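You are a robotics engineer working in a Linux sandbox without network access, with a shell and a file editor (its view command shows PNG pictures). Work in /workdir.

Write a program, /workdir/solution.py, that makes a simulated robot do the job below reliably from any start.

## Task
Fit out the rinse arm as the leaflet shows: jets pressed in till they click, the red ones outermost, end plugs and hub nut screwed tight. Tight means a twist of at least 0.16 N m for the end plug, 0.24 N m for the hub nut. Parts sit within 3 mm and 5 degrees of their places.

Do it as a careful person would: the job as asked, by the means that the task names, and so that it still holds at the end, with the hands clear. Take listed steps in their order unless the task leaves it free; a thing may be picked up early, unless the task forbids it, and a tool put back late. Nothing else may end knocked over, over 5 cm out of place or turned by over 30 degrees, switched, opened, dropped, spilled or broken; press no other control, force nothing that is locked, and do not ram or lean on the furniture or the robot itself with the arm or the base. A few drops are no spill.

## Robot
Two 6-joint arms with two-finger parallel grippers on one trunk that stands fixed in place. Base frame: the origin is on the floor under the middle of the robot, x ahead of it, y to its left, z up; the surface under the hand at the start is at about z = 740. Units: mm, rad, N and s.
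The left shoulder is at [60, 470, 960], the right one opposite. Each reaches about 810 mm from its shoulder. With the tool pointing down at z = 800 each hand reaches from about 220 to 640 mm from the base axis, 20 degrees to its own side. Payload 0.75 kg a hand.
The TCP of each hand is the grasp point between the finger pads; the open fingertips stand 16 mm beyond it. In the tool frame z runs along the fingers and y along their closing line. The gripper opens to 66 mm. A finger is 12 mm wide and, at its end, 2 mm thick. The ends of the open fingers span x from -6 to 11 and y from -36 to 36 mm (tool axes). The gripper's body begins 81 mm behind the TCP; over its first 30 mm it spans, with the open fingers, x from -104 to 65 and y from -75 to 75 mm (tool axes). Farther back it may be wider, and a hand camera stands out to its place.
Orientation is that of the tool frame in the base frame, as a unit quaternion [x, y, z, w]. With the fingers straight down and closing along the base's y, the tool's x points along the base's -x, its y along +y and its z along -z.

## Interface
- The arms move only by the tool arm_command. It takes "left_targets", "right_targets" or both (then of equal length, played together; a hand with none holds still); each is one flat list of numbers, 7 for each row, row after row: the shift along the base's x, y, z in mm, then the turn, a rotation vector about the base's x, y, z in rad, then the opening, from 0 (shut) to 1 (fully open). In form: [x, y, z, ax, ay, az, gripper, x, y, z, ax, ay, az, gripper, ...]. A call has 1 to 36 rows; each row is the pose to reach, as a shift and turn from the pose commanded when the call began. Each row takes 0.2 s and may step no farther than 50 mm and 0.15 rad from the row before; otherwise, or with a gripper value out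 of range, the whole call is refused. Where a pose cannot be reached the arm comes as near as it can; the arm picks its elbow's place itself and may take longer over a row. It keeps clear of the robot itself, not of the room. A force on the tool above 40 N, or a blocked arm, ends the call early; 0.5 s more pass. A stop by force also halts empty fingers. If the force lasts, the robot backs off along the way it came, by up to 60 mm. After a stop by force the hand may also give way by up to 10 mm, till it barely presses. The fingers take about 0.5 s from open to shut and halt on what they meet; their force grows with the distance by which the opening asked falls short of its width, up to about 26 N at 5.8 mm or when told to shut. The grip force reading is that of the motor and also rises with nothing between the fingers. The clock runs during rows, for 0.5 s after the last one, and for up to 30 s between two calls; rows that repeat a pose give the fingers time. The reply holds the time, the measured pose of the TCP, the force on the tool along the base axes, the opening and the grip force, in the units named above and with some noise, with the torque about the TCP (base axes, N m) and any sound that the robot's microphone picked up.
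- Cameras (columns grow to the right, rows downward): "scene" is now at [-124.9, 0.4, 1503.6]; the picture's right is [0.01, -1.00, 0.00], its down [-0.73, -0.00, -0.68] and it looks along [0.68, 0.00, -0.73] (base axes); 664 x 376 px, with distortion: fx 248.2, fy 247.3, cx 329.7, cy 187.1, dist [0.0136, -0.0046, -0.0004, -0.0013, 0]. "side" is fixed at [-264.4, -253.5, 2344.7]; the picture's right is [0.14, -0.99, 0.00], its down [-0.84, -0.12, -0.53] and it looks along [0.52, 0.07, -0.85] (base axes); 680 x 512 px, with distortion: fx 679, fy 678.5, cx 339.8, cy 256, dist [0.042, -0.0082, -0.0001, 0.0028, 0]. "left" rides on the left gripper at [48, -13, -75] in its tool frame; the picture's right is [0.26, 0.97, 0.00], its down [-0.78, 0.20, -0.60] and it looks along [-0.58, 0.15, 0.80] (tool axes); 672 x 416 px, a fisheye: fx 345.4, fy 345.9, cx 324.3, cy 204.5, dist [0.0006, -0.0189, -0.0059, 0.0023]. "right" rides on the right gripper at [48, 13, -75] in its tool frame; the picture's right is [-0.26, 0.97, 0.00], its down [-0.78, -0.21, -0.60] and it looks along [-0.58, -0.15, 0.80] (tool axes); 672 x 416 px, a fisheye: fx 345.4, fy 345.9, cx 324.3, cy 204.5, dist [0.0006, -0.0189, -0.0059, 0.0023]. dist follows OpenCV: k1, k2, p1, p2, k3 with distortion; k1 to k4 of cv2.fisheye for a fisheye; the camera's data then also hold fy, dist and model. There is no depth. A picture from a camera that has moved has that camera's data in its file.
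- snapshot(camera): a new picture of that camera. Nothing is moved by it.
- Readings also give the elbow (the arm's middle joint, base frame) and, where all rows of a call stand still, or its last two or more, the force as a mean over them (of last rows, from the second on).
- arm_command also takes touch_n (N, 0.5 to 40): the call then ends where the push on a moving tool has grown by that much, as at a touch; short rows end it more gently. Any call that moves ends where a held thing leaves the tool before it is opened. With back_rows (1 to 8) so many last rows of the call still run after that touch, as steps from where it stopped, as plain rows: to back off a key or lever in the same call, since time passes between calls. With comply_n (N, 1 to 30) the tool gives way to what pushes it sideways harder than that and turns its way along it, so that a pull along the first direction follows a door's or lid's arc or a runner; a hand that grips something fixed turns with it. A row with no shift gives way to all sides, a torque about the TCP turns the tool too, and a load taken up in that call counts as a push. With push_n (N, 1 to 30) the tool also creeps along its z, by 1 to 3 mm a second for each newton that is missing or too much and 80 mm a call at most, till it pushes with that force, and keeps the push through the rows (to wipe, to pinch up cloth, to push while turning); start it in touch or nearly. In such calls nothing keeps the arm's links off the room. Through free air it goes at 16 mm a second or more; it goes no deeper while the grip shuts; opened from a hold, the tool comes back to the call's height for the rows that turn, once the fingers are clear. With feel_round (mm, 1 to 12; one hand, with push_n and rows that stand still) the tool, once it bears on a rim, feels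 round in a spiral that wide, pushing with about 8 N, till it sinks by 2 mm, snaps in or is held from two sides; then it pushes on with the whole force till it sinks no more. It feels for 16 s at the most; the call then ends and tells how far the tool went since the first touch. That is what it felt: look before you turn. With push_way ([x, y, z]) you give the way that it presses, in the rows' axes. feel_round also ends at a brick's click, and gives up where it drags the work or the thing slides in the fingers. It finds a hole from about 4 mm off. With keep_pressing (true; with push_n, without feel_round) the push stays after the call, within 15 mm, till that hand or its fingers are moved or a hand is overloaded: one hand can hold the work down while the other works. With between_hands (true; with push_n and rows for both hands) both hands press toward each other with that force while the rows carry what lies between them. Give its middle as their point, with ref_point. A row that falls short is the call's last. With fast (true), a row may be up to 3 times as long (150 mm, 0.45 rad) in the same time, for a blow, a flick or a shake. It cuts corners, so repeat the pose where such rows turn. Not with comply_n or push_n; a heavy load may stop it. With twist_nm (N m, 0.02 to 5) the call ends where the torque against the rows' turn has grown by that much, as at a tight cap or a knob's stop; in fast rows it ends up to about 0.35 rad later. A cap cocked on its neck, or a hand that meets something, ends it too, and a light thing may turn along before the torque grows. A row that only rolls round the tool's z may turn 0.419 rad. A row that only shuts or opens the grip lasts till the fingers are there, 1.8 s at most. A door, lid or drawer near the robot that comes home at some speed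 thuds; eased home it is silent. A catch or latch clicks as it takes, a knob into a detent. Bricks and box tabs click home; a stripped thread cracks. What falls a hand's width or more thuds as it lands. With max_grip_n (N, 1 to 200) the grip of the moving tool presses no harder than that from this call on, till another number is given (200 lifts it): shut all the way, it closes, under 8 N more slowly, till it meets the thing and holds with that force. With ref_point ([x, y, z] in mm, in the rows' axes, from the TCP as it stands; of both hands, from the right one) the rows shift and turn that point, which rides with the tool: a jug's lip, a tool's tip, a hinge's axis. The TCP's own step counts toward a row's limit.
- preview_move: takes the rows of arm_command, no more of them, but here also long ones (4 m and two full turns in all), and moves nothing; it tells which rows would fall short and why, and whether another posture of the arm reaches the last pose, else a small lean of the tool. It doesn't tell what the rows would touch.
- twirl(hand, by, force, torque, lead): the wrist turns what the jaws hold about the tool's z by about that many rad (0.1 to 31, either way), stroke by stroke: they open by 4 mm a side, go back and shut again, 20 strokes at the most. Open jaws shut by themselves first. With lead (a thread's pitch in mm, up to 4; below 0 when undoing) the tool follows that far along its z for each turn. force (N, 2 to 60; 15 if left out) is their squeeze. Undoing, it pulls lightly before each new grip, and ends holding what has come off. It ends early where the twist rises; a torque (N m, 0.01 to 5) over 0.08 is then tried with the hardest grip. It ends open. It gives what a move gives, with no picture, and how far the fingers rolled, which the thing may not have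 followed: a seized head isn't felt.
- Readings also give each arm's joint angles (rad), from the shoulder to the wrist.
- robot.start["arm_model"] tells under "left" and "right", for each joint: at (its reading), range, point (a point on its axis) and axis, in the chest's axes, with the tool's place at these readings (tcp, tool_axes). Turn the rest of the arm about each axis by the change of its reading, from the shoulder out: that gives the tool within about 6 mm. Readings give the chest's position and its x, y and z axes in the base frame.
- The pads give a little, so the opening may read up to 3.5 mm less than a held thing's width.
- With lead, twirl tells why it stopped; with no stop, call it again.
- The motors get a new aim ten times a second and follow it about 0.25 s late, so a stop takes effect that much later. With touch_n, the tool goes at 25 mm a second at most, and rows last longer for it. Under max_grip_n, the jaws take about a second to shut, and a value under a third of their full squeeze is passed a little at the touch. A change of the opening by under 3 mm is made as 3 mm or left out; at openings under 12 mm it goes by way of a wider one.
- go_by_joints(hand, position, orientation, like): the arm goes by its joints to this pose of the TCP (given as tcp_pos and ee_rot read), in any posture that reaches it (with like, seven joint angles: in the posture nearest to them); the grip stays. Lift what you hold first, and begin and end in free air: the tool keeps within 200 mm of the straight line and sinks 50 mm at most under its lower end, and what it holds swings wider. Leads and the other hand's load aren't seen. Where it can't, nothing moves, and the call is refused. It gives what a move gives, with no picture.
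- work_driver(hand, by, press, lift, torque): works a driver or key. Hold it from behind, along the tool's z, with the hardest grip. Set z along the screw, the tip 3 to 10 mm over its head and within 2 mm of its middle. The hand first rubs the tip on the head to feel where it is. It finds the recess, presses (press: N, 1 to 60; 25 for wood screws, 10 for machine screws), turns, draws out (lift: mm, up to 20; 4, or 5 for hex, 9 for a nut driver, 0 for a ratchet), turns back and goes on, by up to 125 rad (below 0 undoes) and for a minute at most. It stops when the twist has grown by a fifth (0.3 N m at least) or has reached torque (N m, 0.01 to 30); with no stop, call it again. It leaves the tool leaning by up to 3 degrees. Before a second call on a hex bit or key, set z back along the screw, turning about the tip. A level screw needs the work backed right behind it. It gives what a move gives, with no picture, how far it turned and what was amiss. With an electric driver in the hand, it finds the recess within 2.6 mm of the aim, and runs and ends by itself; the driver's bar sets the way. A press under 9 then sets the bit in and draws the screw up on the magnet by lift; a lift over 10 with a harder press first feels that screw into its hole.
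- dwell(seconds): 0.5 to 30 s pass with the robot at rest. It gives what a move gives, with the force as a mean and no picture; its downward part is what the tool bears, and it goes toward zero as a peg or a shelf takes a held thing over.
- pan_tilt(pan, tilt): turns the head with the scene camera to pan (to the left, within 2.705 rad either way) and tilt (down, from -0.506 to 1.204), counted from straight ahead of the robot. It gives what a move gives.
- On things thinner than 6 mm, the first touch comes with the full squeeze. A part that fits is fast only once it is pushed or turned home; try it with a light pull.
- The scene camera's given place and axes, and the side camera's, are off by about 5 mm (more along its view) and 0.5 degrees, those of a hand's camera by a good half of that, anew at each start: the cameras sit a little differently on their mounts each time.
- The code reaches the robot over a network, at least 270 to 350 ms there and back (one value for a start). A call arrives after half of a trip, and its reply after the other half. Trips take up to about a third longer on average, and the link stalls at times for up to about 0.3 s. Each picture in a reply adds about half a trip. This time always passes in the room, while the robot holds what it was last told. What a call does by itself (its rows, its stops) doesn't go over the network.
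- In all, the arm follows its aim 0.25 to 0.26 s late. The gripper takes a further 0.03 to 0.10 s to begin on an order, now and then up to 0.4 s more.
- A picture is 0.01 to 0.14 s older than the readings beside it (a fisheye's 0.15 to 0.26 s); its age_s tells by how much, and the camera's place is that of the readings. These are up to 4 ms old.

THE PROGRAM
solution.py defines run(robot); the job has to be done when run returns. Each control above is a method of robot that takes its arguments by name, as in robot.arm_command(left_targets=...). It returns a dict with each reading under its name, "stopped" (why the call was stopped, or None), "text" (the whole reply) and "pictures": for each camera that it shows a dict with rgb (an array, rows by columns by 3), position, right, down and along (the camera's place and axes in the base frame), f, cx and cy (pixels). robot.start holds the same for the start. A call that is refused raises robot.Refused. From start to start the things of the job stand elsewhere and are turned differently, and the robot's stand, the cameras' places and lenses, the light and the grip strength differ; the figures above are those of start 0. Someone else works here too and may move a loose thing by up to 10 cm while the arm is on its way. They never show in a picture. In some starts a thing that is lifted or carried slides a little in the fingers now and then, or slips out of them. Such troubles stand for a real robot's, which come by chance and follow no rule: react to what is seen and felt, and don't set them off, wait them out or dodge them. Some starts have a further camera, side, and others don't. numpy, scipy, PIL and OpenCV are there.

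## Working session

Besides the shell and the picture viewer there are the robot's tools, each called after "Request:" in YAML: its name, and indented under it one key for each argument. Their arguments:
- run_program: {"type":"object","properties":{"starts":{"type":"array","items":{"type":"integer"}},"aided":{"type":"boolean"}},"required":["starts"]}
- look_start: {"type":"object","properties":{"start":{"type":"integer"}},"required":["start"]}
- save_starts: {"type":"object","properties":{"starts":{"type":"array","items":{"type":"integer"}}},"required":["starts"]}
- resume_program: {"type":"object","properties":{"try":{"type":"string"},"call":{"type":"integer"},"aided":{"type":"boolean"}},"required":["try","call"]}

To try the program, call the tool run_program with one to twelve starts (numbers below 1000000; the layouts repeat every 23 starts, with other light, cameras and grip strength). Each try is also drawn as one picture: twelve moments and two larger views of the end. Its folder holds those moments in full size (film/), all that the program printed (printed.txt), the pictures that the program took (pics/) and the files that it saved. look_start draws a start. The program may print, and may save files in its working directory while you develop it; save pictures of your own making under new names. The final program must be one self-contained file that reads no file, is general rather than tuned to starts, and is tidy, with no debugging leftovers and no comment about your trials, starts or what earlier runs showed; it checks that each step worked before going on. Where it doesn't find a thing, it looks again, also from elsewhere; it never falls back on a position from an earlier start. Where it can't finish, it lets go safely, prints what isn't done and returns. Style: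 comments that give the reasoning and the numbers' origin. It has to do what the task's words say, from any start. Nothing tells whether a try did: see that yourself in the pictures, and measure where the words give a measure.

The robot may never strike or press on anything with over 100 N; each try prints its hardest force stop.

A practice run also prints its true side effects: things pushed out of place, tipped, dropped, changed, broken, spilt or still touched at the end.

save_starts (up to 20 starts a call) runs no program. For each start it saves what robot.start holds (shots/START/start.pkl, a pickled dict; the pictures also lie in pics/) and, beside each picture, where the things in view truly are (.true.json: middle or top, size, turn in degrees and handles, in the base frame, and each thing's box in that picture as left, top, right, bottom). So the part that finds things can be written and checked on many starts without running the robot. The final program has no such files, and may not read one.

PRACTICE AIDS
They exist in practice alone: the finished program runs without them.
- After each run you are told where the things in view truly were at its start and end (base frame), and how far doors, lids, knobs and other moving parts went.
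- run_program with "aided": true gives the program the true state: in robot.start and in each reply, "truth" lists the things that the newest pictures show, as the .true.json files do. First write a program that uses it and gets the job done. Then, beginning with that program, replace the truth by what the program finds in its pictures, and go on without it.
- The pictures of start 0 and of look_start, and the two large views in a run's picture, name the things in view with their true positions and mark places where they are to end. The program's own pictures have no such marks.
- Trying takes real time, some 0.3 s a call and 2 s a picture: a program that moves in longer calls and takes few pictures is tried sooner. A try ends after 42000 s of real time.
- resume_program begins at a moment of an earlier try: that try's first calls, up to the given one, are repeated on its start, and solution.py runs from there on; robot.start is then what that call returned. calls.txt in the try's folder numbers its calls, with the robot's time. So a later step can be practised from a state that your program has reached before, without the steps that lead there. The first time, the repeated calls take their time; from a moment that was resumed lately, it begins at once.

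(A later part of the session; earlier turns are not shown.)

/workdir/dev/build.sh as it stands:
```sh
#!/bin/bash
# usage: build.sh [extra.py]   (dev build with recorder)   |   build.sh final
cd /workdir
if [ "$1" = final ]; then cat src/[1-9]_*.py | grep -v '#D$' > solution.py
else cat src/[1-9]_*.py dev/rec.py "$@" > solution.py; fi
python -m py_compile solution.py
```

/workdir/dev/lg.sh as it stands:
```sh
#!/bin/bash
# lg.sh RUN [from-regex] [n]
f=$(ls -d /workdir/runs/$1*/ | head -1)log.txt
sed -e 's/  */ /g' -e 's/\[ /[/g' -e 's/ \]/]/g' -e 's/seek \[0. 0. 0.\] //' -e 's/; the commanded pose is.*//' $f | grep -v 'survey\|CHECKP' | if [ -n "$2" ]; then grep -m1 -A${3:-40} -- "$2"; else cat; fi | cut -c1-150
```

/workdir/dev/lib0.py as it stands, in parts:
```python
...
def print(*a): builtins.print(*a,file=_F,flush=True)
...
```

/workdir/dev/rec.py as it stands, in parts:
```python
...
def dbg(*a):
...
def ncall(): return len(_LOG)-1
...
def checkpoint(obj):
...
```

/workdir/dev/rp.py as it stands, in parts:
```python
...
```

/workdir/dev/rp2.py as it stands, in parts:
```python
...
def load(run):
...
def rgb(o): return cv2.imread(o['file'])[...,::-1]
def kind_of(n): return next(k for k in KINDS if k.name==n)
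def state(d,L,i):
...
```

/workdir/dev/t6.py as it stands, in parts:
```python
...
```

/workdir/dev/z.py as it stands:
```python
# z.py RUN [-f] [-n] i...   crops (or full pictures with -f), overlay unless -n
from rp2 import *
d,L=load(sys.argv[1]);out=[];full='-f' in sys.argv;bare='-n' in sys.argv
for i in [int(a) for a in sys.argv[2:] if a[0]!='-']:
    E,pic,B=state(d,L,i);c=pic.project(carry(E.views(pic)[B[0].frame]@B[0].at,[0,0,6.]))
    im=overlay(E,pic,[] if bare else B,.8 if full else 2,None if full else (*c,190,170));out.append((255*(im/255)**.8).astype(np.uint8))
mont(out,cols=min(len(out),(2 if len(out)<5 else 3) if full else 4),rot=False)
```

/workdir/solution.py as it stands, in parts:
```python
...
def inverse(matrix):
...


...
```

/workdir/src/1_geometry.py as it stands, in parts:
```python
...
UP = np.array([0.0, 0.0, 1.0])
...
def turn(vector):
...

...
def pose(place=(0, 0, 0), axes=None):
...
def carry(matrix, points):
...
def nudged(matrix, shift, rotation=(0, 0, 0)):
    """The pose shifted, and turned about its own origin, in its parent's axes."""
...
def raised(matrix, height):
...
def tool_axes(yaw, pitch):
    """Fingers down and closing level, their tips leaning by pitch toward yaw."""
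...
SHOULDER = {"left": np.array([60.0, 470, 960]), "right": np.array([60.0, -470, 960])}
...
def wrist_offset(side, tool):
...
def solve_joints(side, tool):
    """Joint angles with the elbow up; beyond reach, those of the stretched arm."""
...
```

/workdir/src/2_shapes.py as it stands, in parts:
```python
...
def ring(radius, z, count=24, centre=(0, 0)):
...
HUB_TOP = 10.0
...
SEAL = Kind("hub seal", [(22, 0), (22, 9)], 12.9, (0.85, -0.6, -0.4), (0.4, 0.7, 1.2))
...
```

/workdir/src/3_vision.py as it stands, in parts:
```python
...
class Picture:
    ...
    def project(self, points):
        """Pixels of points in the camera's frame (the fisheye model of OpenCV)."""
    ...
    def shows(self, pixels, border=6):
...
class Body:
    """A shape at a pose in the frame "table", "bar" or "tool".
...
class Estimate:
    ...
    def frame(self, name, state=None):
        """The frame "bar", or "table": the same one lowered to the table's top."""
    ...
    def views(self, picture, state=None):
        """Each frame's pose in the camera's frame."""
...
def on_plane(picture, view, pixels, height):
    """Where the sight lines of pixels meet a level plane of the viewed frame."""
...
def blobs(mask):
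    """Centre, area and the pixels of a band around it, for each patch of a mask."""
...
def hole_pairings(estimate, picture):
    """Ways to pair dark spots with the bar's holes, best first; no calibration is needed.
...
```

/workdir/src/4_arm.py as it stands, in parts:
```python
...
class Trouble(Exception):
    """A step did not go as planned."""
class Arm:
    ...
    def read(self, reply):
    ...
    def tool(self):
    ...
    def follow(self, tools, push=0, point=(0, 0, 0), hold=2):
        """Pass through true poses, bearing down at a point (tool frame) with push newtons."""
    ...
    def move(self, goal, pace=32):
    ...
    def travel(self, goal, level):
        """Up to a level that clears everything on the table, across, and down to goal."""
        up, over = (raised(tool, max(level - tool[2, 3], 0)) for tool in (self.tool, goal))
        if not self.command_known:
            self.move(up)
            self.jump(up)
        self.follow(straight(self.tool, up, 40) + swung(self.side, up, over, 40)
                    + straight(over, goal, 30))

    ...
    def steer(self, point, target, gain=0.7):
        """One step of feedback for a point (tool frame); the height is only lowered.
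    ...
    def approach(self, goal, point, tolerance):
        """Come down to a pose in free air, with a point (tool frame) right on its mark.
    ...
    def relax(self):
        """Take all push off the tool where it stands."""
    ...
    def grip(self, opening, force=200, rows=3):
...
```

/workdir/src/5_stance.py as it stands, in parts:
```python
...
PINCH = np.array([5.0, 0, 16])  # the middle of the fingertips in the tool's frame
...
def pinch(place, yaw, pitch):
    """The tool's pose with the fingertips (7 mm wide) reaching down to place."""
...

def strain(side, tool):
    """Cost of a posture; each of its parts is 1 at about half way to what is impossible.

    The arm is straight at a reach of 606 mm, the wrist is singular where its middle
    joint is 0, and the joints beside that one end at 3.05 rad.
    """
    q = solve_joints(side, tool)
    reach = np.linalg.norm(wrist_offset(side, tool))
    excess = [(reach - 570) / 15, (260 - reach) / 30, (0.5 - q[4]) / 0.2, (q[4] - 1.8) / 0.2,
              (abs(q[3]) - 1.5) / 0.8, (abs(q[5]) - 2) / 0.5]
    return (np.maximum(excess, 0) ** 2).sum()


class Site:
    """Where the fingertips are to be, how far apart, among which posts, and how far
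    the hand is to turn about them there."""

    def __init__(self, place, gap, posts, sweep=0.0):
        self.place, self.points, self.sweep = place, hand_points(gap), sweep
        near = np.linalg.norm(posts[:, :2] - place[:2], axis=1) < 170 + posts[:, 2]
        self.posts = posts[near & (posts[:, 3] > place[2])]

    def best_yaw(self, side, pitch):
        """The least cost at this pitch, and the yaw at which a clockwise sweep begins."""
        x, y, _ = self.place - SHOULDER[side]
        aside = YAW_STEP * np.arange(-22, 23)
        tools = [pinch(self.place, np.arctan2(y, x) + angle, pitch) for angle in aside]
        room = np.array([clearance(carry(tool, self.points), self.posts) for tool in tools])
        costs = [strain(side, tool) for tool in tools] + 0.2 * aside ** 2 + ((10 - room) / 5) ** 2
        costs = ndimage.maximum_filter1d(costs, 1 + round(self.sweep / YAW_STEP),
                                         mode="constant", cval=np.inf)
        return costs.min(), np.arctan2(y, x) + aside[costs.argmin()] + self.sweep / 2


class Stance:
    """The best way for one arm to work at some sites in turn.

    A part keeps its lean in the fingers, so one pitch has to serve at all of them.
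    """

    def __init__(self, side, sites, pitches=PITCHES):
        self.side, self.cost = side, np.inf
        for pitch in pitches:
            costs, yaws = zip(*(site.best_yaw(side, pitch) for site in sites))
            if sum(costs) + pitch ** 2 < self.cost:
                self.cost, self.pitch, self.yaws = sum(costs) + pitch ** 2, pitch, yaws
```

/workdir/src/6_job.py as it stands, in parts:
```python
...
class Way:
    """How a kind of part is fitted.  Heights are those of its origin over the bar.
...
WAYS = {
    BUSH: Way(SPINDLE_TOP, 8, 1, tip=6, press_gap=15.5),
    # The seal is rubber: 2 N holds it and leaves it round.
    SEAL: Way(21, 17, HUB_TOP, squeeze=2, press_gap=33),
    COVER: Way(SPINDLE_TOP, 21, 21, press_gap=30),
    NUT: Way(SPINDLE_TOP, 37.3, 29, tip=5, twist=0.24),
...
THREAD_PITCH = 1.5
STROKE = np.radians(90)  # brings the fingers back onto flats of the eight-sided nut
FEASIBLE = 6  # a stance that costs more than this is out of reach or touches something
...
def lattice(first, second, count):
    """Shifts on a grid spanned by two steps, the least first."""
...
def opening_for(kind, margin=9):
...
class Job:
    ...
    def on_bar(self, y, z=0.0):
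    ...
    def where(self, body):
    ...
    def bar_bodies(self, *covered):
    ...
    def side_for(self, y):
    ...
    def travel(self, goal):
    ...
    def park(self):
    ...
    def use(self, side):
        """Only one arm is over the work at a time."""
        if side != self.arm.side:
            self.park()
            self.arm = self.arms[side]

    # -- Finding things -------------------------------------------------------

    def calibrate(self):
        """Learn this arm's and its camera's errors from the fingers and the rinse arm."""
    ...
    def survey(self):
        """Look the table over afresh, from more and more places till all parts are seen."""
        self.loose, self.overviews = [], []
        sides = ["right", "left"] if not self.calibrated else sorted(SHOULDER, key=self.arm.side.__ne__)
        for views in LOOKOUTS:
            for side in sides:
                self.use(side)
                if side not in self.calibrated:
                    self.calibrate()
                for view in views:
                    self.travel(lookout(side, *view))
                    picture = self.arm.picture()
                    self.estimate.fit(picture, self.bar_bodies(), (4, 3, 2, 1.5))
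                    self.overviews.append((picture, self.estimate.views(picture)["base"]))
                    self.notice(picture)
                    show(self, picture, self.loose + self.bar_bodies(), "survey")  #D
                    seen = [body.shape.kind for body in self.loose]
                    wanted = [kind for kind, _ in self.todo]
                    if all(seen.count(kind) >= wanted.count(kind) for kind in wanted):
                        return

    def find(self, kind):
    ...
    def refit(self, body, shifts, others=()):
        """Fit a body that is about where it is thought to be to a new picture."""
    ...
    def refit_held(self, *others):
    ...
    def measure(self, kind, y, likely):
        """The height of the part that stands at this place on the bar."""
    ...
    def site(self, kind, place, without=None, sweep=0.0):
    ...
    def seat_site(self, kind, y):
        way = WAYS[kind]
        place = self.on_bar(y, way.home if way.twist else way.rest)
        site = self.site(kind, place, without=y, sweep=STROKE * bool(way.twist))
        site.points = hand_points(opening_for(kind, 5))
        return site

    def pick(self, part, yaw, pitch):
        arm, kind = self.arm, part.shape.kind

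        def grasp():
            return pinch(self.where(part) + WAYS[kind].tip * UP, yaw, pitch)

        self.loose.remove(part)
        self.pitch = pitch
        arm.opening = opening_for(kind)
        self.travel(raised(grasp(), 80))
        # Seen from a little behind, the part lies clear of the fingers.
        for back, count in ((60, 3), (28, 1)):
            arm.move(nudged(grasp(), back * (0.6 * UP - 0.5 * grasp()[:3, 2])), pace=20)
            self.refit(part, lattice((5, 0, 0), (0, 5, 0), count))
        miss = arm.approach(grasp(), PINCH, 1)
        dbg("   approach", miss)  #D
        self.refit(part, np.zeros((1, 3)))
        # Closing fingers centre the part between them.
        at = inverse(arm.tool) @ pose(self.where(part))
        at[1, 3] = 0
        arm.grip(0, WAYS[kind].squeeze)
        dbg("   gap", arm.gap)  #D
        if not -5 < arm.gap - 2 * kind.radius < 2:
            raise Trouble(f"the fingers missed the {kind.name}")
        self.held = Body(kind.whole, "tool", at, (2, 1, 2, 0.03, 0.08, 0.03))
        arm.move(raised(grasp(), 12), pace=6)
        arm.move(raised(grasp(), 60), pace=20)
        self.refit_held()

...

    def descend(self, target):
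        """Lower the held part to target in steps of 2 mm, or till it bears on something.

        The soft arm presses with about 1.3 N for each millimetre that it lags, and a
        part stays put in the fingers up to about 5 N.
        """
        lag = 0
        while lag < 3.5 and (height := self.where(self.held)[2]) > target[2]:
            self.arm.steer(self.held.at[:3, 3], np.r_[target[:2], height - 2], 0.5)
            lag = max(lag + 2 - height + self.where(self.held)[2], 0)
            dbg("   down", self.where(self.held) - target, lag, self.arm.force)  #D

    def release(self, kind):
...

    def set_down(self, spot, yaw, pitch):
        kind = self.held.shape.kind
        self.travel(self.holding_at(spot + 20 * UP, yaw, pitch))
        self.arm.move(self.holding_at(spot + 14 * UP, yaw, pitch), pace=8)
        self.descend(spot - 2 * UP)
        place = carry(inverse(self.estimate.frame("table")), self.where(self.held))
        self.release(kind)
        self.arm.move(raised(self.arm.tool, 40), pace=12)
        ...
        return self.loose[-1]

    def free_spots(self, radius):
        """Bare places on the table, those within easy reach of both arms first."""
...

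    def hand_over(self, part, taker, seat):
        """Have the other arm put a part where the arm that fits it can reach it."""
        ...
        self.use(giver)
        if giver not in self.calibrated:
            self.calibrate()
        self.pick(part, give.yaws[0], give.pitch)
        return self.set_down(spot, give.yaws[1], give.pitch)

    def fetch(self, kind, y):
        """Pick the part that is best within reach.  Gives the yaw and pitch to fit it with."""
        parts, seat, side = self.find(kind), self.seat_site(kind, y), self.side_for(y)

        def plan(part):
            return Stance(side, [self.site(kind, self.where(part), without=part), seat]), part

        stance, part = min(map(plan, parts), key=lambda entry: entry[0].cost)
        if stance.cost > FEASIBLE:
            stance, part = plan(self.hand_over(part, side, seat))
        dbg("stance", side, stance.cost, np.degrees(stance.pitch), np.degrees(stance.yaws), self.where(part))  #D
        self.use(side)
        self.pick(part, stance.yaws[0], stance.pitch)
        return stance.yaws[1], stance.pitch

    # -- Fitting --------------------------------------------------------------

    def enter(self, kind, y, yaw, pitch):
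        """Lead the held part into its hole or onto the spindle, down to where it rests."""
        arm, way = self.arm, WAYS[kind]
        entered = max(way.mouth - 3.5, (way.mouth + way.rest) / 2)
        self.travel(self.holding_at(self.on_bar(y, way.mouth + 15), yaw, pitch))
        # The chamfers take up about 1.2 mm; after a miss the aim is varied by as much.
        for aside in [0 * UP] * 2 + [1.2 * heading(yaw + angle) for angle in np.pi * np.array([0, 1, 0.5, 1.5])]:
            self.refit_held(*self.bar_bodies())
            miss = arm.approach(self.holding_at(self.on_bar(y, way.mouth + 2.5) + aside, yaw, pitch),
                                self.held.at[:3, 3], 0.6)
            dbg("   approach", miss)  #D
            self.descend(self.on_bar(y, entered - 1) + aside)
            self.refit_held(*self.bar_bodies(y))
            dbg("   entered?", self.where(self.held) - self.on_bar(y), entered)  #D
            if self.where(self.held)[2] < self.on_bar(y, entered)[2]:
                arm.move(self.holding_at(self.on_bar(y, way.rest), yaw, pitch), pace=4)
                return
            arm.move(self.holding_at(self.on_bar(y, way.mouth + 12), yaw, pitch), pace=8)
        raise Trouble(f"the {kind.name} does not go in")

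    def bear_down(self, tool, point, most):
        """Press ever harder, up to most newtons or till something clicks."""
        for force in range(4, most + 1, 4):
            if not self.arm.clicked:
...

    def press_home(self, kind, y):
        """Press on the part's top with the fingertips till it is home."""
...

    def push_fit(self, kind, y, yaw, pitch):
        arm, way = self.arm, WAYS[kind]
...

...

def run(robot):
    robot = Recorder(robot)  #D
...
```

```bash
cd /workdir; python - <<'E'
p='src/5_stance.py';s=open(p).read()
a=s.index('def strain');b=s.index('class Site')
s=s[:a]+'''def strain(side, tool):
    """Cost of a posture; a part of it is 1 well before the posture becomes impossible.

    The arm is straight at a reach of 606 mm and its shoulder ends at 1.22 rad.  The
    wrist is singular where its middle joint is 0, and the joints beside that one end
    at 3.05 rad.
    """
    q = solve_joints(side, tool)
    reach = np.linalg.norm(wrist_offset(side, tool))
    excess = [(reach - 540) / 70, (reach - 578) / 10, (260 - reach) / 30, (q[1] - 1.13) / 0.04,
              (0.5 - q[4]) / 0.2, (q[4] - 1.8) / 0.2, (abs(q[3]) - 1.5) / 0.8, (abs(q[5]) - 2) / 0.5]
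    return (np.maximum(excess, 0) ** 2).sum()


'''+s[b:]
s=s.replace('''    A part keeps its lean in the fingers, so one pitch has to serve at all of them.
''','''    A part keeps its lean in the fingers, so one pitch has to serve at all of them.
    At about 25 degrees the camera sees both a part's top and its stem.
''')
s=s.replace('''            if sum(costs) + pitch ** 2 < self.cost:
                self.cost, self.pitch, self.yaws = sum(costs) + pitch ** 2, pitch, yaws
''','''            cost = sum(costs) + 4 * (pitch - np.radians(25)) ** 2
            if cost < self.cost:
                self.cost, self.pitch, self.yaws = cost, pitch, yaws
''')
open(p,'w').write(s)

p='src/4_arm.py';s=open(p).read()
s=s.replace('''        up, over = (raised(tool, max(level - tool[2, 3], 0)) for tool in (self.tool, goal))
''','''        if np.linalg.norm(wrist_offset(self.side, goal)) > 603:
            raise Trouble("a pose is out of reach")
        up, over = (raised(tool, max(level - tool[2, 3], 0)) for tool in (self.tool, goal))
''')
open(p,'w').write(s)

p='src/6_job.py';s=open(p).read()
s=s.replace('''    # The seal is rubber: 2 N holds it and leaves it round.
    SEAL: Way(21, 17, HUB_TOP, squeeze=2, press_gap=33),''','''    # The seal is rubber: 1 N holds it and leaves it nearly round.
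    SEAL: Way(21, 18, HUB_TOP, squeeze=1, press_gap=33),''')
s=s.replace('''            self.arm = self.arms[side]
''','''            self.arm = self.arms[side]
        if side not in self.calibrated:
            self.calibrate()
''')
s=s.replace('''                self.use(side)
                if side not in self.calibrated:
                    self.calibrate()
''','''                self.use(side)
''').replace('''        if giver not in self.calibrated:
            self.calibrate()
''','').replace('''["right", "left"] if not self.calibrated else sorted(SHOULDER, key=self.arm.side.__ne__)''','''sorted(SHOULDER, key=lambda side: side != self.arm.side)''')
a=s.index('    def pick(self');b=s.index('    def descend(')
s=s[:a]+'''    def holds(self, kind):
        # The pads give, so the opening reads up to 3.5 mm less than the part is wide.
        return -6 < self.arm.gap - 2 * kind.radius < 2

    def pick(self, part, yaw, pitch):
        arm, kind = self.arm, part.shape.kind

        def grasp():
            return pinch(self.where(part) + WAYS[kind].tip * UP, yaw, pitch)

        self.loose = [body for body in self.loose if body is not part]
        arm.opening = opening_for(kind)
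        self.travel(raised(grasp(), 80))
        # Seen from a little behind, the part lies clear of the fingers.
        for back, count in ((60, 3), (28, 1)):
            arm.move(nudged(grasp(), back * (0.6 * UP - 0.5 * grasp()[:3, 2])), pace=20)
            self.refit(part, lattice((5, 0, 0), (0, 5, 0), count))
        miss = arm.approach(raised(grasp(), 0.7), PINCH, 1)
        dbg("   approach", miss)  #D
        self.refit(part, np.zeros((1, 3)))
        # Closing fingers centre the part between them.
        at = inverse(arm.tool) @ pose(self.where(part), turn([0, 0, yaw]))
        at[1, 3] = 0
        arm.grip(0, WAYS[kind].squeeze)
        dbg("   gap", arm.gap)  #D
        if not self.holds(kind):
            raise Trouble(f"the fingers missed the {kind.name}")
        if kind is SEAL:
            at[:3, 1] *= min((arm.gap + 1.2) / (2 * kind.radius), 1)
        self.held = Body(kind.whole, "tool", at, (2, 1, 2, 0.03, 0.08, 0.03))
        arm.move(raised(grasp(), 12), pace=6)
        arm.move(raised(grasp(), 60), pace=20)
        self.refit_held()

    def held_pitch(self):
        """The pitch at which the held part is upright, as it leans in the fingers now."""
        return np.arctan2(-self.held.at[0, 2], -self.held.at[2, 2])

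    def holding_at(self, place, yaw):
        """The tool's pose that puts the held part upright at place."""
        axes = tool_axes(yaw, self.held_pitch())
        axes = turn(np.cross(axes @ self.held.at[:3, 2], UP)) @ axes
        return pose(place - axes @ self.held.at[:3, 3], axes)

'''+s[b:]
a=s.index('    def set_down(');b=s.index('    def free_spots(')
s=s[:a]+'''    def set_down(self, spot, yaw):
        kind = self.held.shape.kind
        self.travel(self.holding_at(spot + 22 * UP, yaw))
        self.arm.move(self.holding_at(spot + 12 * UP, yaw), pace=8)
        self.descend(spot - 2 * UP)
        place = carry(inverse(self.estimate.frame("table")), self.where(self.held))
        self.release(kind)
        self.arm.move(raised(self.arm.tool, 40), pace=12)
        self.loose.append(Body(kind.seated, "table", pose([*place[:2], 0]), (5, 5, 0.3, 0, 0, 0)))
        return self.loose[-1]

'''+s[b:]
s=s.replace("return self.set_down(spot, give.yaws[1], give.pitch)","return self.set_down(spot, give.yaws[1])")
a=s.index('    def fetch(');b=s.index('    def bear_down(')
s=s[:a]+'''    def fetch(self, kind, y):
        """Pick the nearest part of this kind with the arm that can fit it."""
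        side = self.side_for(y)
        part = min(self.find(kind), key=lambda body: np.linalg.norm(self.where(body) - SHOULDER[side]))
        seat = self.seat_site(kind, y)
        stance = Stance(side, [self.site(kind, self.where(part), without=part), seat])
        if stance.cost > FEASIBLE:
            part = self.hand_over(part, side, seat)
            stance = Stance(side, [self.site(kind, self.where(part), without=part), seat])
        dbg("stance", side, stance.cost, np.degrees(stance.pitch), np.degrees(stance.yaws), self.where(part))  #D
        self.use(side)
        self.pick(part, stance.yaws[0], stance.pitch)

    # -- Fitting --------------------------------------------------------------

    def enter(self, kind, y):
        """Lead the held part into its hole or onto the spindle.  Gives the hand's yaw."""
        arm, way = self.arm, WAYS[kind]
        cost, yaw = self.seat_site(kind, y).best_yaw(arm.side, self.held_pitch())
        if cost > FEASIBLE:
            raise Trouble(f"the {kind.name} has turned in the fingers")
        entered = max(way.mouth - 3.5, (way.mouth + way.rest) / 2)
        self.travel(self.holding_at(self.on_bar(y, way.mouth + 15), yaw))
        # The chamfers take up about 1 mm; after a miss the aim is varied by as much.
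        for aside in [0 * UP, *-ring(1.1, 0, 6)[[0, 3, 1, 4, 5, 2]], *ring(2.1, 0, 6)]:
            aside = turn([0, 0, yaw]) @ aside
            self.refit_held(*self.bar_bodies())
            miss = arm.approach(self.holding_at(self.on_bar(y, way.mouth + 2.5) + aside, yaw),
                                self.held.at[:3, 3], 0.6)
            self.descend(self.on_bar(y, entered - 1) + aside)
            # The soft seal would be stripped from the fingers by a second try.
            if kind is SEAL:
                return yaw
            self.refit_held(*self.bar_bodies(y))
            dbg("   entered?", kind.name.split()[-1], round(np.degrees(self.held_pitch())), turn([0, 0, -yaw]) @ (self.where(self.held) - self.on_bar(y)), self.where(self.held)[2] < self.on_bar(y, entered)[2], miss)  #D
            if self.where(self.held)[2] < self.on_bar(y, entered)[2]:
                arm.move(self.holding_at(self.on_bar(y, way.rest), yaw), pace=4)
                return yaw
            arm.move(self.holding_at(self.on_bar(y, way.mouth + 12), yaw), pace=8)
        raise Trouble(f"the {kind.name} does not go in")

    def insert(self, kind, y):
        """Put the held part on its place, start it in the same grip, and let go."""
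        arm, way = self.arm, WAYS[kind]
        yaw, origin = self.enter(kind, y), self.held.at[:3, 3]
        arm.clicked = False
        if way.twist:
            arm.follow([self.holding_at(self.on_bar(y, way.rest), yaw - angle) for angle in STROKE],
                       push=3, point=origin, hold=3)
        elif kind.stem:
            self.bear_down(self.holding_at(self.on_bar(y), yaw), origin, 20)
        self.release(kind)
        arm.move(raised(arm.tool, 35), pace=10)

'''+s[b:]
a=s.index('    def push_fit(');b=s.index('def run(robot)')
s=s[:a]+'''    def push_fit(self, kind, y):
        """See that a part is home, and that a jet has clicked; press on it till it is so."""
        arm, way = self.arm, WAYS[kind]
        if (not arm.clicked) if kind.stem else way.rest > way.home:
            self.press_home(kind, y)
        if self.measure(kind, y, way.home) > way.home + 1.3:
            self.press_home(kind, y)
            if self.measure(kind, y, way.home) > way.home + 1.3:
                raise Trouble(f"the {kind.name} does not go home")
        if kind.stem and not arm.clicked:
            raise Trouble(f"the {kind.name} did not click")

    def twist(self, y):
        """The torque that the part at this place sets against a clockwise turn."""
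        lever = self.arm.tool[:3, 3] - self.on_bar(y)
        return (self.arm.torque + np.cross(lever, self.arm.force) / 1000)[2]

    def screw(self, kind, y):
        """Turn the part down its thread stroke by stroke, till it resists enough."""
        arm, way = self.arm, WAYS[kind]
        stance = Stance(arm.side, [self.seat_site(kind, y)])
        yaws = stance.yaws[0] - STROKE
        drop = THREAD_PITCH * STROKE[-1] / (2 * np.pi)
        dbg("screw", stance.cost, np.degrees(stance.pitch), np.degrees(yaws[0]))  #D

        def at(height, angle):
            return pinch(self.on_bar(y, height + way.tip), angle, stance.pitch)

        arm.opening = opening_for(kind, 5)
        self.travel(at(way.rest + 30, yaws[-1]))
        height, idle, rises = self.measure(kind, y, way.rest), None, []
        arm.approach(at(height + 1, yaws[-1]), PINCH, 1)
        for _ in range(int((way.rest - way.home) / drop) + 12):
            arm.follow([at(height + 1, angle) for angle in yaws[::-1]])
            height = self.measure(kind, y, height)
            near = height < way.home + 1.3
            if near and idle is None:
                # The joints' friction reads as torque too; open fingers show how much.
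                idle = []
                for angle in yaws[1:]:
                    arm.follow([at(height + 1, angle)])
                    idle.append(self.twist(y))
                dbg("   idle ", np.array(idle))  #D
                continue
            for _ in range(2):
                arm.steer(PINCH, carry(at(height, yaws[0]), PINCH))
            arm.grip(0)
            if not self.holds(kind):
                raise Trouble(f"the fingers missed the {kind.name}")
            tight = False
            if near:
                for angle, friction in zip(yaws[1:], idle):
                    arm.follow([at(height - drop / 2, angle)])
                    rises.append(self.twist(y) - friction)
                    tight = sum(rises[-2:]) / 2 > way.twist + 0.08
                    if tight:
                        break
                dbg("   rises", np.array(rises[(len(rises) - 1) // 12 * 12:]), arm.gap)  #D
                tight = tight or len(rises) >= 24 and np.mean(rises[-24:]) > 1.1 * way.twist
            else:
                arm.follow([at(height - drop / 2, angle) for angle in yaws],
                           push=3 * (height > way.rest - 1), point=PINCH, hold=3)
            self.release(kind)
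            height -= drop
            if tight:
                arm.move(raised(arm.tool, 35), pace=10)
                return
        raise Trouble(f"the {kind.name} does not get tight")

    def stands_in_place(self, kind, y):
        """Look whether such a part is on its place already."""
        self.use(self.side_for(y))
        seat = self.seat_site(kind, y)
        stance = Stance(self.arm.side, [seat])
        self.arm.opening = opening_for(kind)
        self.travel(raised(pinch(seat.place, stance.yaws[0], stance.pitch), 45))
        try:
            self.measure(kind, y, WAYS[kind].rest)
        except Trouble:
            return False
        return True

    def fit(self, kind, y, again):
        if not self.calibrated:
            self.use("right")
        if not (again and self.stands_in_place(kind, y)):
            self.fetch(kind, y)
            self.insert(kind, y)
        (self.screw if WAYS[kind].twist else self.push_fit)(kind, y)
        self.fitted.append(Body(kind.seated, "bar", pose([0, y, WAYS[kind].home])))

    def let_go(self, kind, y):
        """Free the hand after trouble: a part stays in its place or goes on the table."""
        arm = self.arm
        if self.held and self.holds(kind):
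            offset = self.where(self.held) - self.on_bar(y)
            if np.hypot(*offset[:2]) > 3 or offset[2] > WAYS[kind].mouth - 2:
                plans = [(*self.site(kind, spot).best_yaw(arm.side, self.held_pitch()), spot)
                         for spot in self.free_spots(kind.radius + 15)]
                _, yaw, spot = min(plans, key=lambda plan: plan[0])
                self.set_down(spot, yaw)
        arm.relax()
        self.held = None
        arm.grip(max(arm.opening, arm.gap + 10))
        arm.move(raised(arm.tool, 30), pace=12)
        self.loose = []

    def work(self):
        failures = 0
        while self.todo and failures < 6:
            checkpoint(self); dbg("=== STEP", self.todo[0][0].name, self.todo[0][1], self.arm.reply["t"])  #D
            try:
                if failures:
                    self.let_go(*self.todo[0])
                self.fit(*self.todo[0], again=failures > 0)
                self.todo, failures = self.todo[1:], 0
            except Trouble as trouble:
                dbg("!!! TROUBLE", trouble); print("TROUBLE", ncall(), self.todo[0][0].name, str(trouble).split(":")[-1][:50])  #D
                failures += 1
        if self.todo:
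            self.let_go(*self.todo[0])
        self.park()


'''+s[b:]
s=s.replace("STROKE = np.radians(90)  # brings the fingers back onto flats of the eight-sided nut","# A stroke of 90 degrees brings the fingers back onto flats of the eight-sided nut.\nSTROKE = np.radians(np.linspace(0, 90, 13))").replace("sweep=STROKE * bool(way.twist)","sweep=STROKE[-1] * bool(way.twist)")
s=s.replace('''            dbg("   down", self.where(self.held) - target, lag, self.arm.force)  #D
''','')
open(p,'w').write(s)
E
dev/build.sh; cd dev; python t6.py
```

```text
bearing bush 0 right 0.0 26.0 [31.36] room 10.0 reach 525 [-0.    0.64  0.  ] 0.12 1173
hub seal 0 right 0.0 26.0 [31.36] room 10.0 reach 526 [-0.    0.65 -0.  ] 0.06 1163
hub cover 0 right 0.0 26.0 [31.36] room 10.0 reach 526 [-0.    0.66  0.  ] 0.06 1311
hub nut 0 right 0.17 30.0 [76.36] room 10.0 reach 548 [ 0.52  0.93 -1.18] 0.06 1215
blue jet -55 right 0.01 26.0 [36.78] room 10.0 reach 500 [ 0.17  0.55 -0.33] 0.09 1281
blue jet -95 right 0.0 26.0 [28.2] room 10.0 reach 482 [ 0.1   0.49 -0.18] 0.11 1281
blue jet 55 right 0.71 42.0 [-14.46] room 8.6 reach 565 [-0.81  0.94  1.48] 0.1 1281
blue jet 95 right 0.51 38.0 [13.33] room 7.7 reach 555 [-0.57  0.63  0.91] 0.11 1281
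red jet -135 right 0.02 26.0 [34.41] room 10.0 reach 470 [ 0.29  0.49 -0.54] 0.11 1281
red jet 135 right 0.89 42.0 [15.91] room 7.2 reach 571 [-0.62  0.63  0.94] 0.1 1281
end plug -187 right 0.2 22.0 [69.22] room 10.0 reach 502 [ 0.45  0.87 -1.35] 0.11 1281
end plug 187 left 2.73 46.0 [5.49] room 10.0 reach 584 [ 0.84  0.92 -1.39] 0.09 1281
```

Request:
run_program:
  starts: [1,2,3,4]
  aided: true

```text
start 1: the program ran to its end; ended at 325 s after 132 calls; force stops 0; side effects: none; picture: runs/026_start1/film.png
truly, at the start (base frame, mm): bearing bush middle [556.0, 140.0, 750.0], turned -81.0 degrees; hub seal middle [651.0, 155.0, 744.0], turned -73.0 degrees; hub cover middle [686.0, -492.0, 744.0], turned -103.0 degrees; red drive jet middle [417.0, -102.0, 760.0], turned -109.0 degrees; blue fan jet middle [432.0, -59.0, 760.0], turned -109.0 degrees; blue fan jet middle [403.0, -145.0, 760.0], turned -109.0 degrees; blue fan jet middle [431.0, -305.0, 760.0], turned -66.0 degrees; blue fan jet middle [412.0, -264.0, 760.0], turned -66.0 degrees; red drive jet middle [449.0, -346.0, 760.0], turned -66.0 degrees; end plug middle [449.0, -7.0, 759.0], turned -109.0 degrees; end plug middle [472.0, -396.0, 759.0], turned -66.0 degrees; hub nut middle [514.0, -485.0, 747.0], turned -126.0 degrees; left jet rack middle [427.0, -74.0, 748.0], turned -109.0 degrees; right jet rack middle [443.0, -332.0, 748.0], turned -66.0 degrees; rinse arm middle [585.0, -150.0, 785.0], turned -90.0 degrees
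truly, at the end (base frame, mm): bearing bush middle [556.0, 140.0, 750.0], turned -81.0 degrees; hub seal middle [651.0, 155.0, 744.0], turned -73.0 degrees; hub cover middle [686.0, -492.0, 744.0], turned -103.0 degrees; red drive jet middle [417.0, -102.0, 760.0], turned -109.0 degrees; blue fan jet middle [432.0, -59.0, 760.0], turned -109.0 degrees; blue fan jet middle [403.0, -145.0, 760.0], turned -109.0 degrees; blue fan jet middle [431.0, -305.0, 760.0], turned -66.0 degrees; blue fan jet middle [412.0, -264.0, 760.0], turned -66.0 degrees; red drive jet middle [449.0, -346.0, 760.0], turned -66.0 degrees; end plug middle [449.0, -7.0, 759.0], turned -109.0 degrees; end plug middle [472.0, -396.0, 759.0], turned -66.0 degrees; hub nut middle [514.0, -485.0, 747.0], turned -126.0 degrees; right jet rack middle [443.0, -332.0, 748.0], turned -66.0 degrees
TROUBLE 23 bearing bush the right camera does not make out the rinse arm
TROUBLE 44 bearing bush the right camera does not make out the rinse arm
TROUBLE 65 bearing bush the rinse arm is not to be seen
TROUBLE 86 bearing bush the rinse arm is not to be seen
TROUBLE 107 bearing bush the right camera does not make out the rinse arm
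TROUBLE 128 bearing bush the rinse arm is not to be seen
Not done: ['bearing bush', 'hub seal', 'hub cover', 'hub nut', 'blue jet', 'blue jet', 'blue jet', 'blue jet', 'red jet', 'red jet', 'end plug', 'end plug']

start 2: the program ran to its end; ended at 1011 s after 419 calls; force stops 0; side effects: none; picture: runs/026_start2/film.png
truly, at the start (base frame, mm): bearing bush middle [533.0, 206.0, 750.0], turned -106.0 degrees; hub seal middle [626.0, 136.0, 744.0], turned -61.0 degrees; hub cover middle [664.0, -420.0, 744.0], turned -59.0 degrees; red drive jet middle [440.0, 16.0, 760.0], turned -79.0 degrees; blue fan jet middle [431.0, 60.0, 760.0], turned -79.0 degrees; blue fan jet middle [449.0, -28.0, 760.0], turned -79.0 degrees; blue fan jet middle [416.0, -301.0, 760.0], turned -95.0 degrees; blue fan jet middle [420.0, -257.0, 760.0], turned -95.0 degrees; red drive jet middle [411.0, -346.0, 760.0], turned -95.0 degrees; end plug middle [420.0, 114.0, 759.0], turned -79.0 degrees; end plug middle [406.0, -401.0, 759.0], turned -95.0 degrees; hub nut middle [494.0, -395.0, 747.0], turned -56.0 degrees; left jet rack middle [434.0, 45.0, 748.0], turned -79.0 degrees; right jet rack middle [413.0, -331.0, 748.0], turned -95.0 degrees
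truly, at the end (base frame, mm): bearing bush middle [584.0, -151.0, 785.0], turned -126.0 degrees; hub seal middle [586.0, -151.0, 795.0], turned -165.0 degrees; hub cover middle [664.0, -420.0, 744.0], turned -59.0 degrees; red drive jet middle [440.0, 16.0, 760.0], turned -79.0 degrees; blue fan jet middle [431.0, 60.0, 760.0], turned -79.0 degrees; blue fan jet middle [449.0, -28.0, 760.0], turned -79.0 degrees; blue fan jet middle [416.0, -301.0, 760.0], turned -95.0 degrees; blue fan jet middle [420.0, -257.0, 760.0], turned -95.0 degrees; red drive jet middle [411.0, -346.0, 760.0], turned -95.0 degrees; end plug middle [420.0, 114.0, 759.0], turned -79.0 degrees; end plug middle [406.0, -401.0, 759.0], turned -95.0 degrees; hub nut middle [494.0, -395.0, 747.0], turned -56.0 degrees; right jet rack middle [413.0, -331.0, 748.0], turned -95.0 degrees
TROUBLE 39 bearing bush the bearing bush is not where it was thought to be
TROUBLE 191 hub seal the hub seal is not where it was thought to be
TROUBLE 235 hub seal no hub seal is to be seen
TROUBLE 280 hub seal no hub seal is to be seen
TROUBLE 325 hub seal no hub seal is to be seen
TROUBLE 370 hub seal no hub seal is to be seen
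TROUBLE 415 hub seal no hub seal is to be seen
Not done: ['hub seal', 'hub cover', 'hub nut', 'blue jet', 'blue jet', 'blue jet', 'blue jet', 'red jet', 'red jet', 'end plug', 'end plug']

start 3: the program ran to its end; ended at 934 s after 378 calls; force stops 0; side effects: none; picture: runs/026_start3/film.png
truly, at the start (base frame, mm): bearing bush middle [476.0, 101.0, 750.0], turned -57.0 degrees; hub seal middle [560.0, 155.0, 744.0], turned -123.0 degrees; hub cover middle [695.0, -463.0, 744.0], turned -66.0 degrees; red drive jet middle [408.0, 13.0, 760.0], turned -90.0 degrees; blue fan jet middle [408.0, 58.0, 760.0], turned -90.0 degrees; blue fan jet middle [408.0, -32.0, 760.0], turned -90.0 degrees; blue fan jet middle [328.0, -186.0, 760.0], turned -78.0 degrees; blue fan jet middle [318.0, -142.0, 760.0], turned -78.0 degrees; red drive jet middle [337.0, -230.0, 760.0], turned -78.0 degrees; end plug middle [408.0, 113.0, 759.0], turned -90.0 degrees; end plug middle [348.0, -284.0, 759.0], turned -78.0 degrees; hub nut middle [474.0, -397.0, 747.0], turned -71.0 degrees; right jet rack middle [334.0, -216.0, 748.0], turned -78.0 degrees; left jet rack middle [408.0, 43.0, 748.0], turned -90.0 degrees; rinse arm middle [585.0, -150.0, 785.0], turned -90.0 degrees
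truly, at the end (base frame, mm): bearing bush middle [585.0, -150.0, 786.0], turned -133.0 degrees; hub seal middle [586.0, -150.0, 795.0], turned 165.0 degrees; hub cover middle [695.0, -463.0, 744.0], turned -66.0 degrees; red drive jet middle [408.0, 13.0, 760.0], turned -90.0 degrees; blue fan jet middle [408.0, 58.0, 760.0], turned -90.0 degrees; blue fan jet middle [408.0, -32.0, 760.0], turned -90.0 degrees; blue fan jet middle [328.0, -186.0, 760.0], turned -78.0 degrees; blue fan jet middle [318.0, -142.0, 760.0], turned -78.0 degrees; red drive jet middle [337.0, -230.0, 760.0], turned -78.0 degrees; end plug middle [408.0, 113.0, 759.0], turned -90.0 degrees; end plug middle [348.0, -284.0, 759.0], turned -78.0 degrees; hub nut middle [474.0, -397.0, 747.0], turned -71.0 degrees; right jet rack middle [334.0, -216.0, 748.0], turned -78.0 degrees
TROUBLE 150 hub seal the hub seal is not where it was thought to be
TROUBLE 194 hub seal no hub seal is to be seen
TROUBLE 239 hub seal no hub seal is to be seen
TROUBLE 284 hub seal no hub seal is to be seen
TROUBLE 329 hub seal no hub seal is to be seen
TROUBLE 374 hub seal no hub seal is to be seen
Not done: ['hub seal', 'hub cover', 'hub nut', 'blue jet', 'blue jet', 'blue jet', 'blue jet', 'red jet', 'red jet', 'end plug', 'end plug']

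start 4: the program ran to its end; ended at 2069 s after 947 calls; force stops 0; side effects: none; picture: runs/026_start4/film.png
truly, at the start (base frame, mm): bearing bush middle [523.0, 175.0, 750.0], turned -105.0 degrees; hub seal middle [671.0, 170.0, 744.0], turned -94.0 degrees; hub cover middle [673.0, -482.0, 744.0], turned -55.0 degrees; red drive jet middle [439.0, 9.0, 760.0], turned -74.0 degrees; blue fan jet middle [426.0, 52.0, 760.0], turned -74.0 degrees; blue fan jet middle [452.0, -34.0, 760.0], turned -74.0 degrees; blue fan jet middle [501.0, -343.0, 760.0], turned -93.0 degrees; blue fan jet middle [503.0, -298.0, 760.0], turned -93.0 degrees; red drive jet middle [498.0, -388.0, 760.0], turned -93.0 degrees; end plug middle [411.0, 105.0, 759.0], turned -74.0 degrees; end plug middle [496.0, -443.0, 759.0], turned -93.0 degrees; hub nut middle [580.0, -428.0, 747.0], turned -63.0 degrees; left jet rack middle [430.0, 38.0, 748.0], turned -74.0 degrees; rinse arm middle [585.0, -150.0, 785.0], turned -90.0 degrees; right jet rack middle [499.0, -373.0, 748.0], turned -93.0 degrees
truly, at the end (base frame, mm): bearing bush middle [585.0, -151.0, 785.0], turned -132.0 degrees; hub seal middle [584.0, -151.0, 789.0], turned -119.0 degrees; hub cover middle [585.0, -150.0, 799.0], turned -17.0 degrees; red drive jet middle [268.0, -90.0, 749.0], turned -68.0 degrees; blue fan jet middle [585.0, -56.0, 779.0], turned -152.0 degrees; blue fan jet middle [585.0, -96.0, 779.0], turned -172.0 degrees; blue fan jet middle [585.0, -206.0, 779.0], turned -109.0 degrees; blue fan jet middle [585.0, -246.0, 779.0], turned -48.0 degrees; red drive jet middle [585.0, -286.0, 779.0], turned -36.0 degrees; end plug middle [410.0, 106.0, 759.0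], turned -67.0 degrees; end plug middle [495.0, -443.0, 759.0], turned -93.0 degrees; hub nut middle [585.0, -151.0, 810.0], turned -54.0 degrees; right jet rack middle [499.0, -373.0, 748.0], turned -93.0 degrees
TROUBLE 113 hub seal the fingers missed the hub seal
TROUBLE 206 hub cover the hub cover is not where it was thought to be
TROUBLE 719 red jet the red jet is not where it was thought to be
TROUBLE 763 red jet no red jet is to be seen
TROUBLE 808 red jet no red jet is to be seen
TROUBLE 853 red jet no red jet is to be seen
TROUBLE 898 red jet no red jet is to be seen
TROUBLE 943 red jet no red jet is to be seen
Not done: ['red jet', 'end plug', 'end plug']
```

```bash
cd /workdir/dev; ./lg.sh 026_start1 | head -16; python z.py 026_start1 -f 7 9 11 13 15 17
```

```text
=== STEP bearing bush 0 0.0
7 cal sup 0.13/408 False [0. 0. 774. 0.]
9 cal sup 0.00/0 False [0. 0. 774. 0.]
11 cal sup 0.41/594 False [0. 0. 774. 0.]
13 cal sup 0.00/0 False [0. 0. 774. 0.]
15 cal sup 0.37/35 False [0. 0. 774. 0.]
17 cal sup 0.98/254 True [581.24 -116.83 773.6 0.1]
19 cal sup 0.00/0 False [581.23 -116.85 773.6 0.1]
21 cal sup 0.00/0 False [581.25 -116.82 773.6 0.1]
23 cal sup 0.00/0 False [581.27 -116.8 773.6 0.1]
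!!! TROUBLE the right camera does not make out the rinse arm
=== STEP bearing bush 0 54.7
28 cal sup 0.00/0 False [581.27 -116.79 773.6 0.1]
30 cal sup 0.00/0 False [581.27 -116.79 773.6 0.1]
32 cal sup 0.39/686 False [581.27 -116.78 773.6 0.1]
34 cal sup 0.00/0 False [581.28 -116.78 773.6 0.1]
```

View /tmp/m.png

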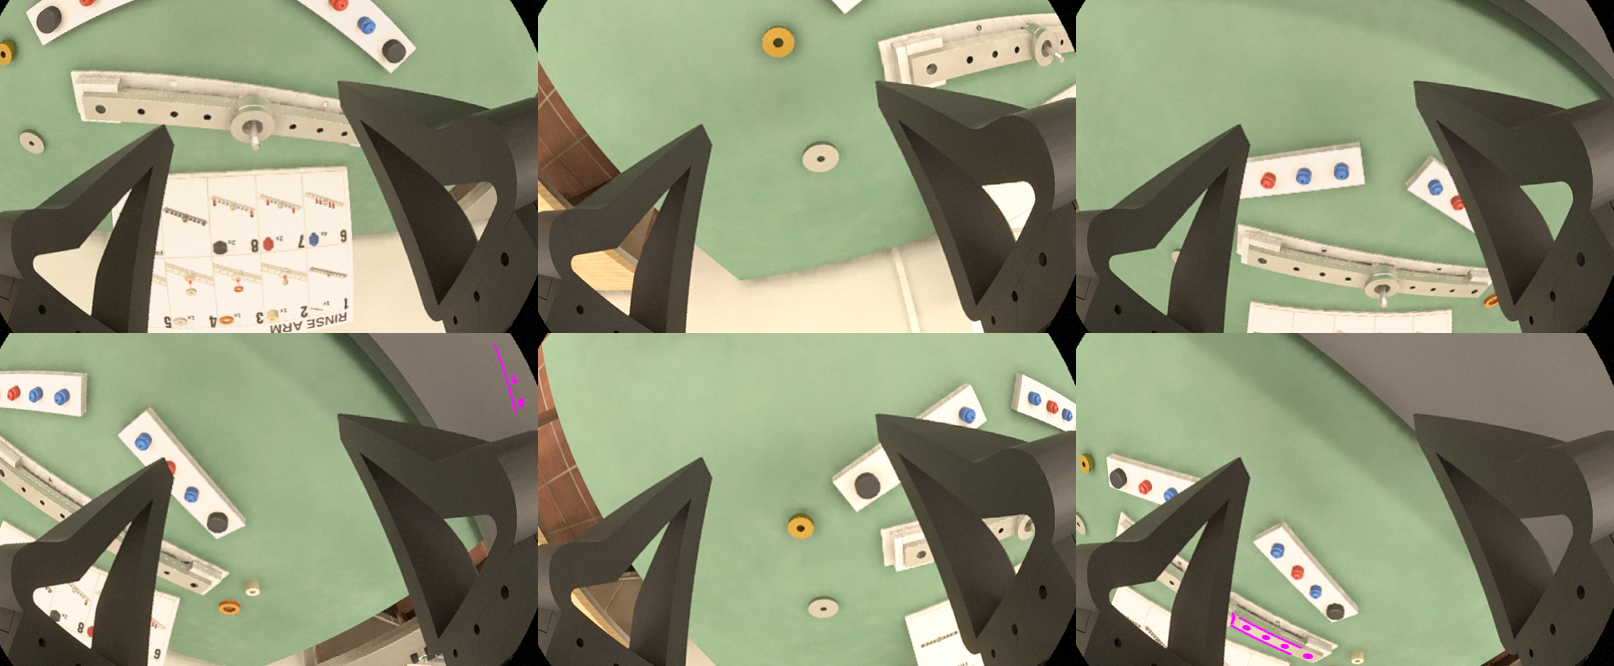

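```bash
cd /workdir/dev; cat > t9.py <<'E'
from rp2 import *
import json
def pics():
    for run,ii in(('026_start1',(7,9,11,19)),('026_start2',(7,)),('026_start3',(7,)),('026_start4',(7,))):
        d,L=load(run)
        for i in ii: yield run+str(i),state(d,L,i)[:2]
for name,(E,pic) in pics():
    level=pic.rgb.max(2);around=cv2.morphologyEx(level,cv2.MORPH_CLOSE,np.ones((45,45),np.uint8));view=E.views(pic)['base'];o=[]
    for centre,area,band in blobs(level<.55*around):
        spot=on_plane(pic,view,centre,774);rim=pic.project(carry(view,spot+ring(5,0))).astype(np.float32)
        if abs(spot[0]-585)<35 and abs(spot[1]+150)<230: o.append((spot[1],area/max(cv2.contourArea(rim),1),np.ptp(np.log(pic.rgb[band].mean(0)+1)),*np.median(pic.colours[band],0)))
    print(name,len(o),np.median(o,0)[1:] if o else '',len(hole_pairings(E,pic)))
# colour statistics of each kind in the start pictures
import collections
S=collections.defaultdict(list)
for run in sorted(glob.glob('/workdir/runs/02[56]_*')):
    d,L=load(os.path.basename(run))
    for f in sorted(glob.glob(d+'/s*.pkl'))[:400]:
        i=int(os.path.basename(f)[1:-4]);B=pickle.load(open(f,'rb'))[5]
        if len(B)==1 and B[0][2] and B[0][0]=='table':
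            E,pic,B=state(d,L,i);b=B[0];k=b.shape.kind;px=pic.project(carry(E.views(pic)['table']@b.at,ring(k.radius*.75,k.height*(1 if not k.stem else .8),12))).astype(int)
            if pic.shows(px).all(): S[k.name,run[-1]].append(np.median(pic.colours[px[:,1],px[:,0]],0))
for k,v in sorted(S.items()): print(k,np.median(v,0),kind_of(k[0]).colour)
E
python t9.py
```

```text
026_start17 8 [0.8  0.32 0.26 0.11 0.18] 6
026_start19 4 [1.12 0.3  0.26 0.12 0.18] 0
026_start111 6 [0.69 0.32 0.25 0.1  0.19] 52
026_start119 11 [0.87 0.32 0.27 0.13 0.15] 3
026_start27 9 [0.74 0.09 0.28 0.12 0.18] 57
026_start37 10 [0.8  0.29 0.27 0.13 0.17] 53
026_start47 13 [0.82 0.14 0.29 0.13 0.17] 95
('bearing bush', '0') [0.27 0.12 0.37] (0.27, 0.03, 0.1)
('bearing bush', '2') [0.31 0.01 0.47] (0.27, 0.03, 0.1)
('bearing bush', '3') [0.22 0.07 0.5 ] (0.27, 0.03, 0.1)
('bearing bush', '4') [ 0.33 -0.01  0.41] (0.27, 0.03, 0.1)
('blue jet', '0') [-0.21  0.74 -0.57] (-0.2, 0.85, -0.4)
('blue jet', '4') [-0.14  0.75 -0.53] (-0.2, 0.85, -0.4)
('end plug', '0') [ 0.27  0.18 -0.96] (0.25, 0.17, -1.1)
('hub cover', '0') [0.29 0.12 0.2 ] (0.26, 0.1, 0)
('hub cover', '4') [0.3  0.11 0.24] (0.26, 0.1, 0)
('hub nut', '0') [ 0.51 -0.78  0.01] (0.42, -0.8, -0.3)
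('hub nut', '4') [ 0.53 -0.77  0.02] (0.42, -0.8, -0.3)
('hub seal', '0') [ 0.85 -0.84 -0.18] (0.85, -0.6, -0.4)
('hub seal', '2') [ 0.89 -0.85 -0.13] (0.85, -0.6, -0.4)
('hub seal', '3') [ 0.8  -0.81 -0.13] (0.85, -0.6, -0.4)
('hub seal', '4') [ 0.92 -0.9  -0.16] (0.85, -0.6, -0.4)
('red jet', '0') [ 1.29 -0.04 -1.02] (1.3, 0.05, -0.8)
('red jet', '4') [ 1.31 -0.01 -1.08] (1.3, 0.05, -0.8)
```

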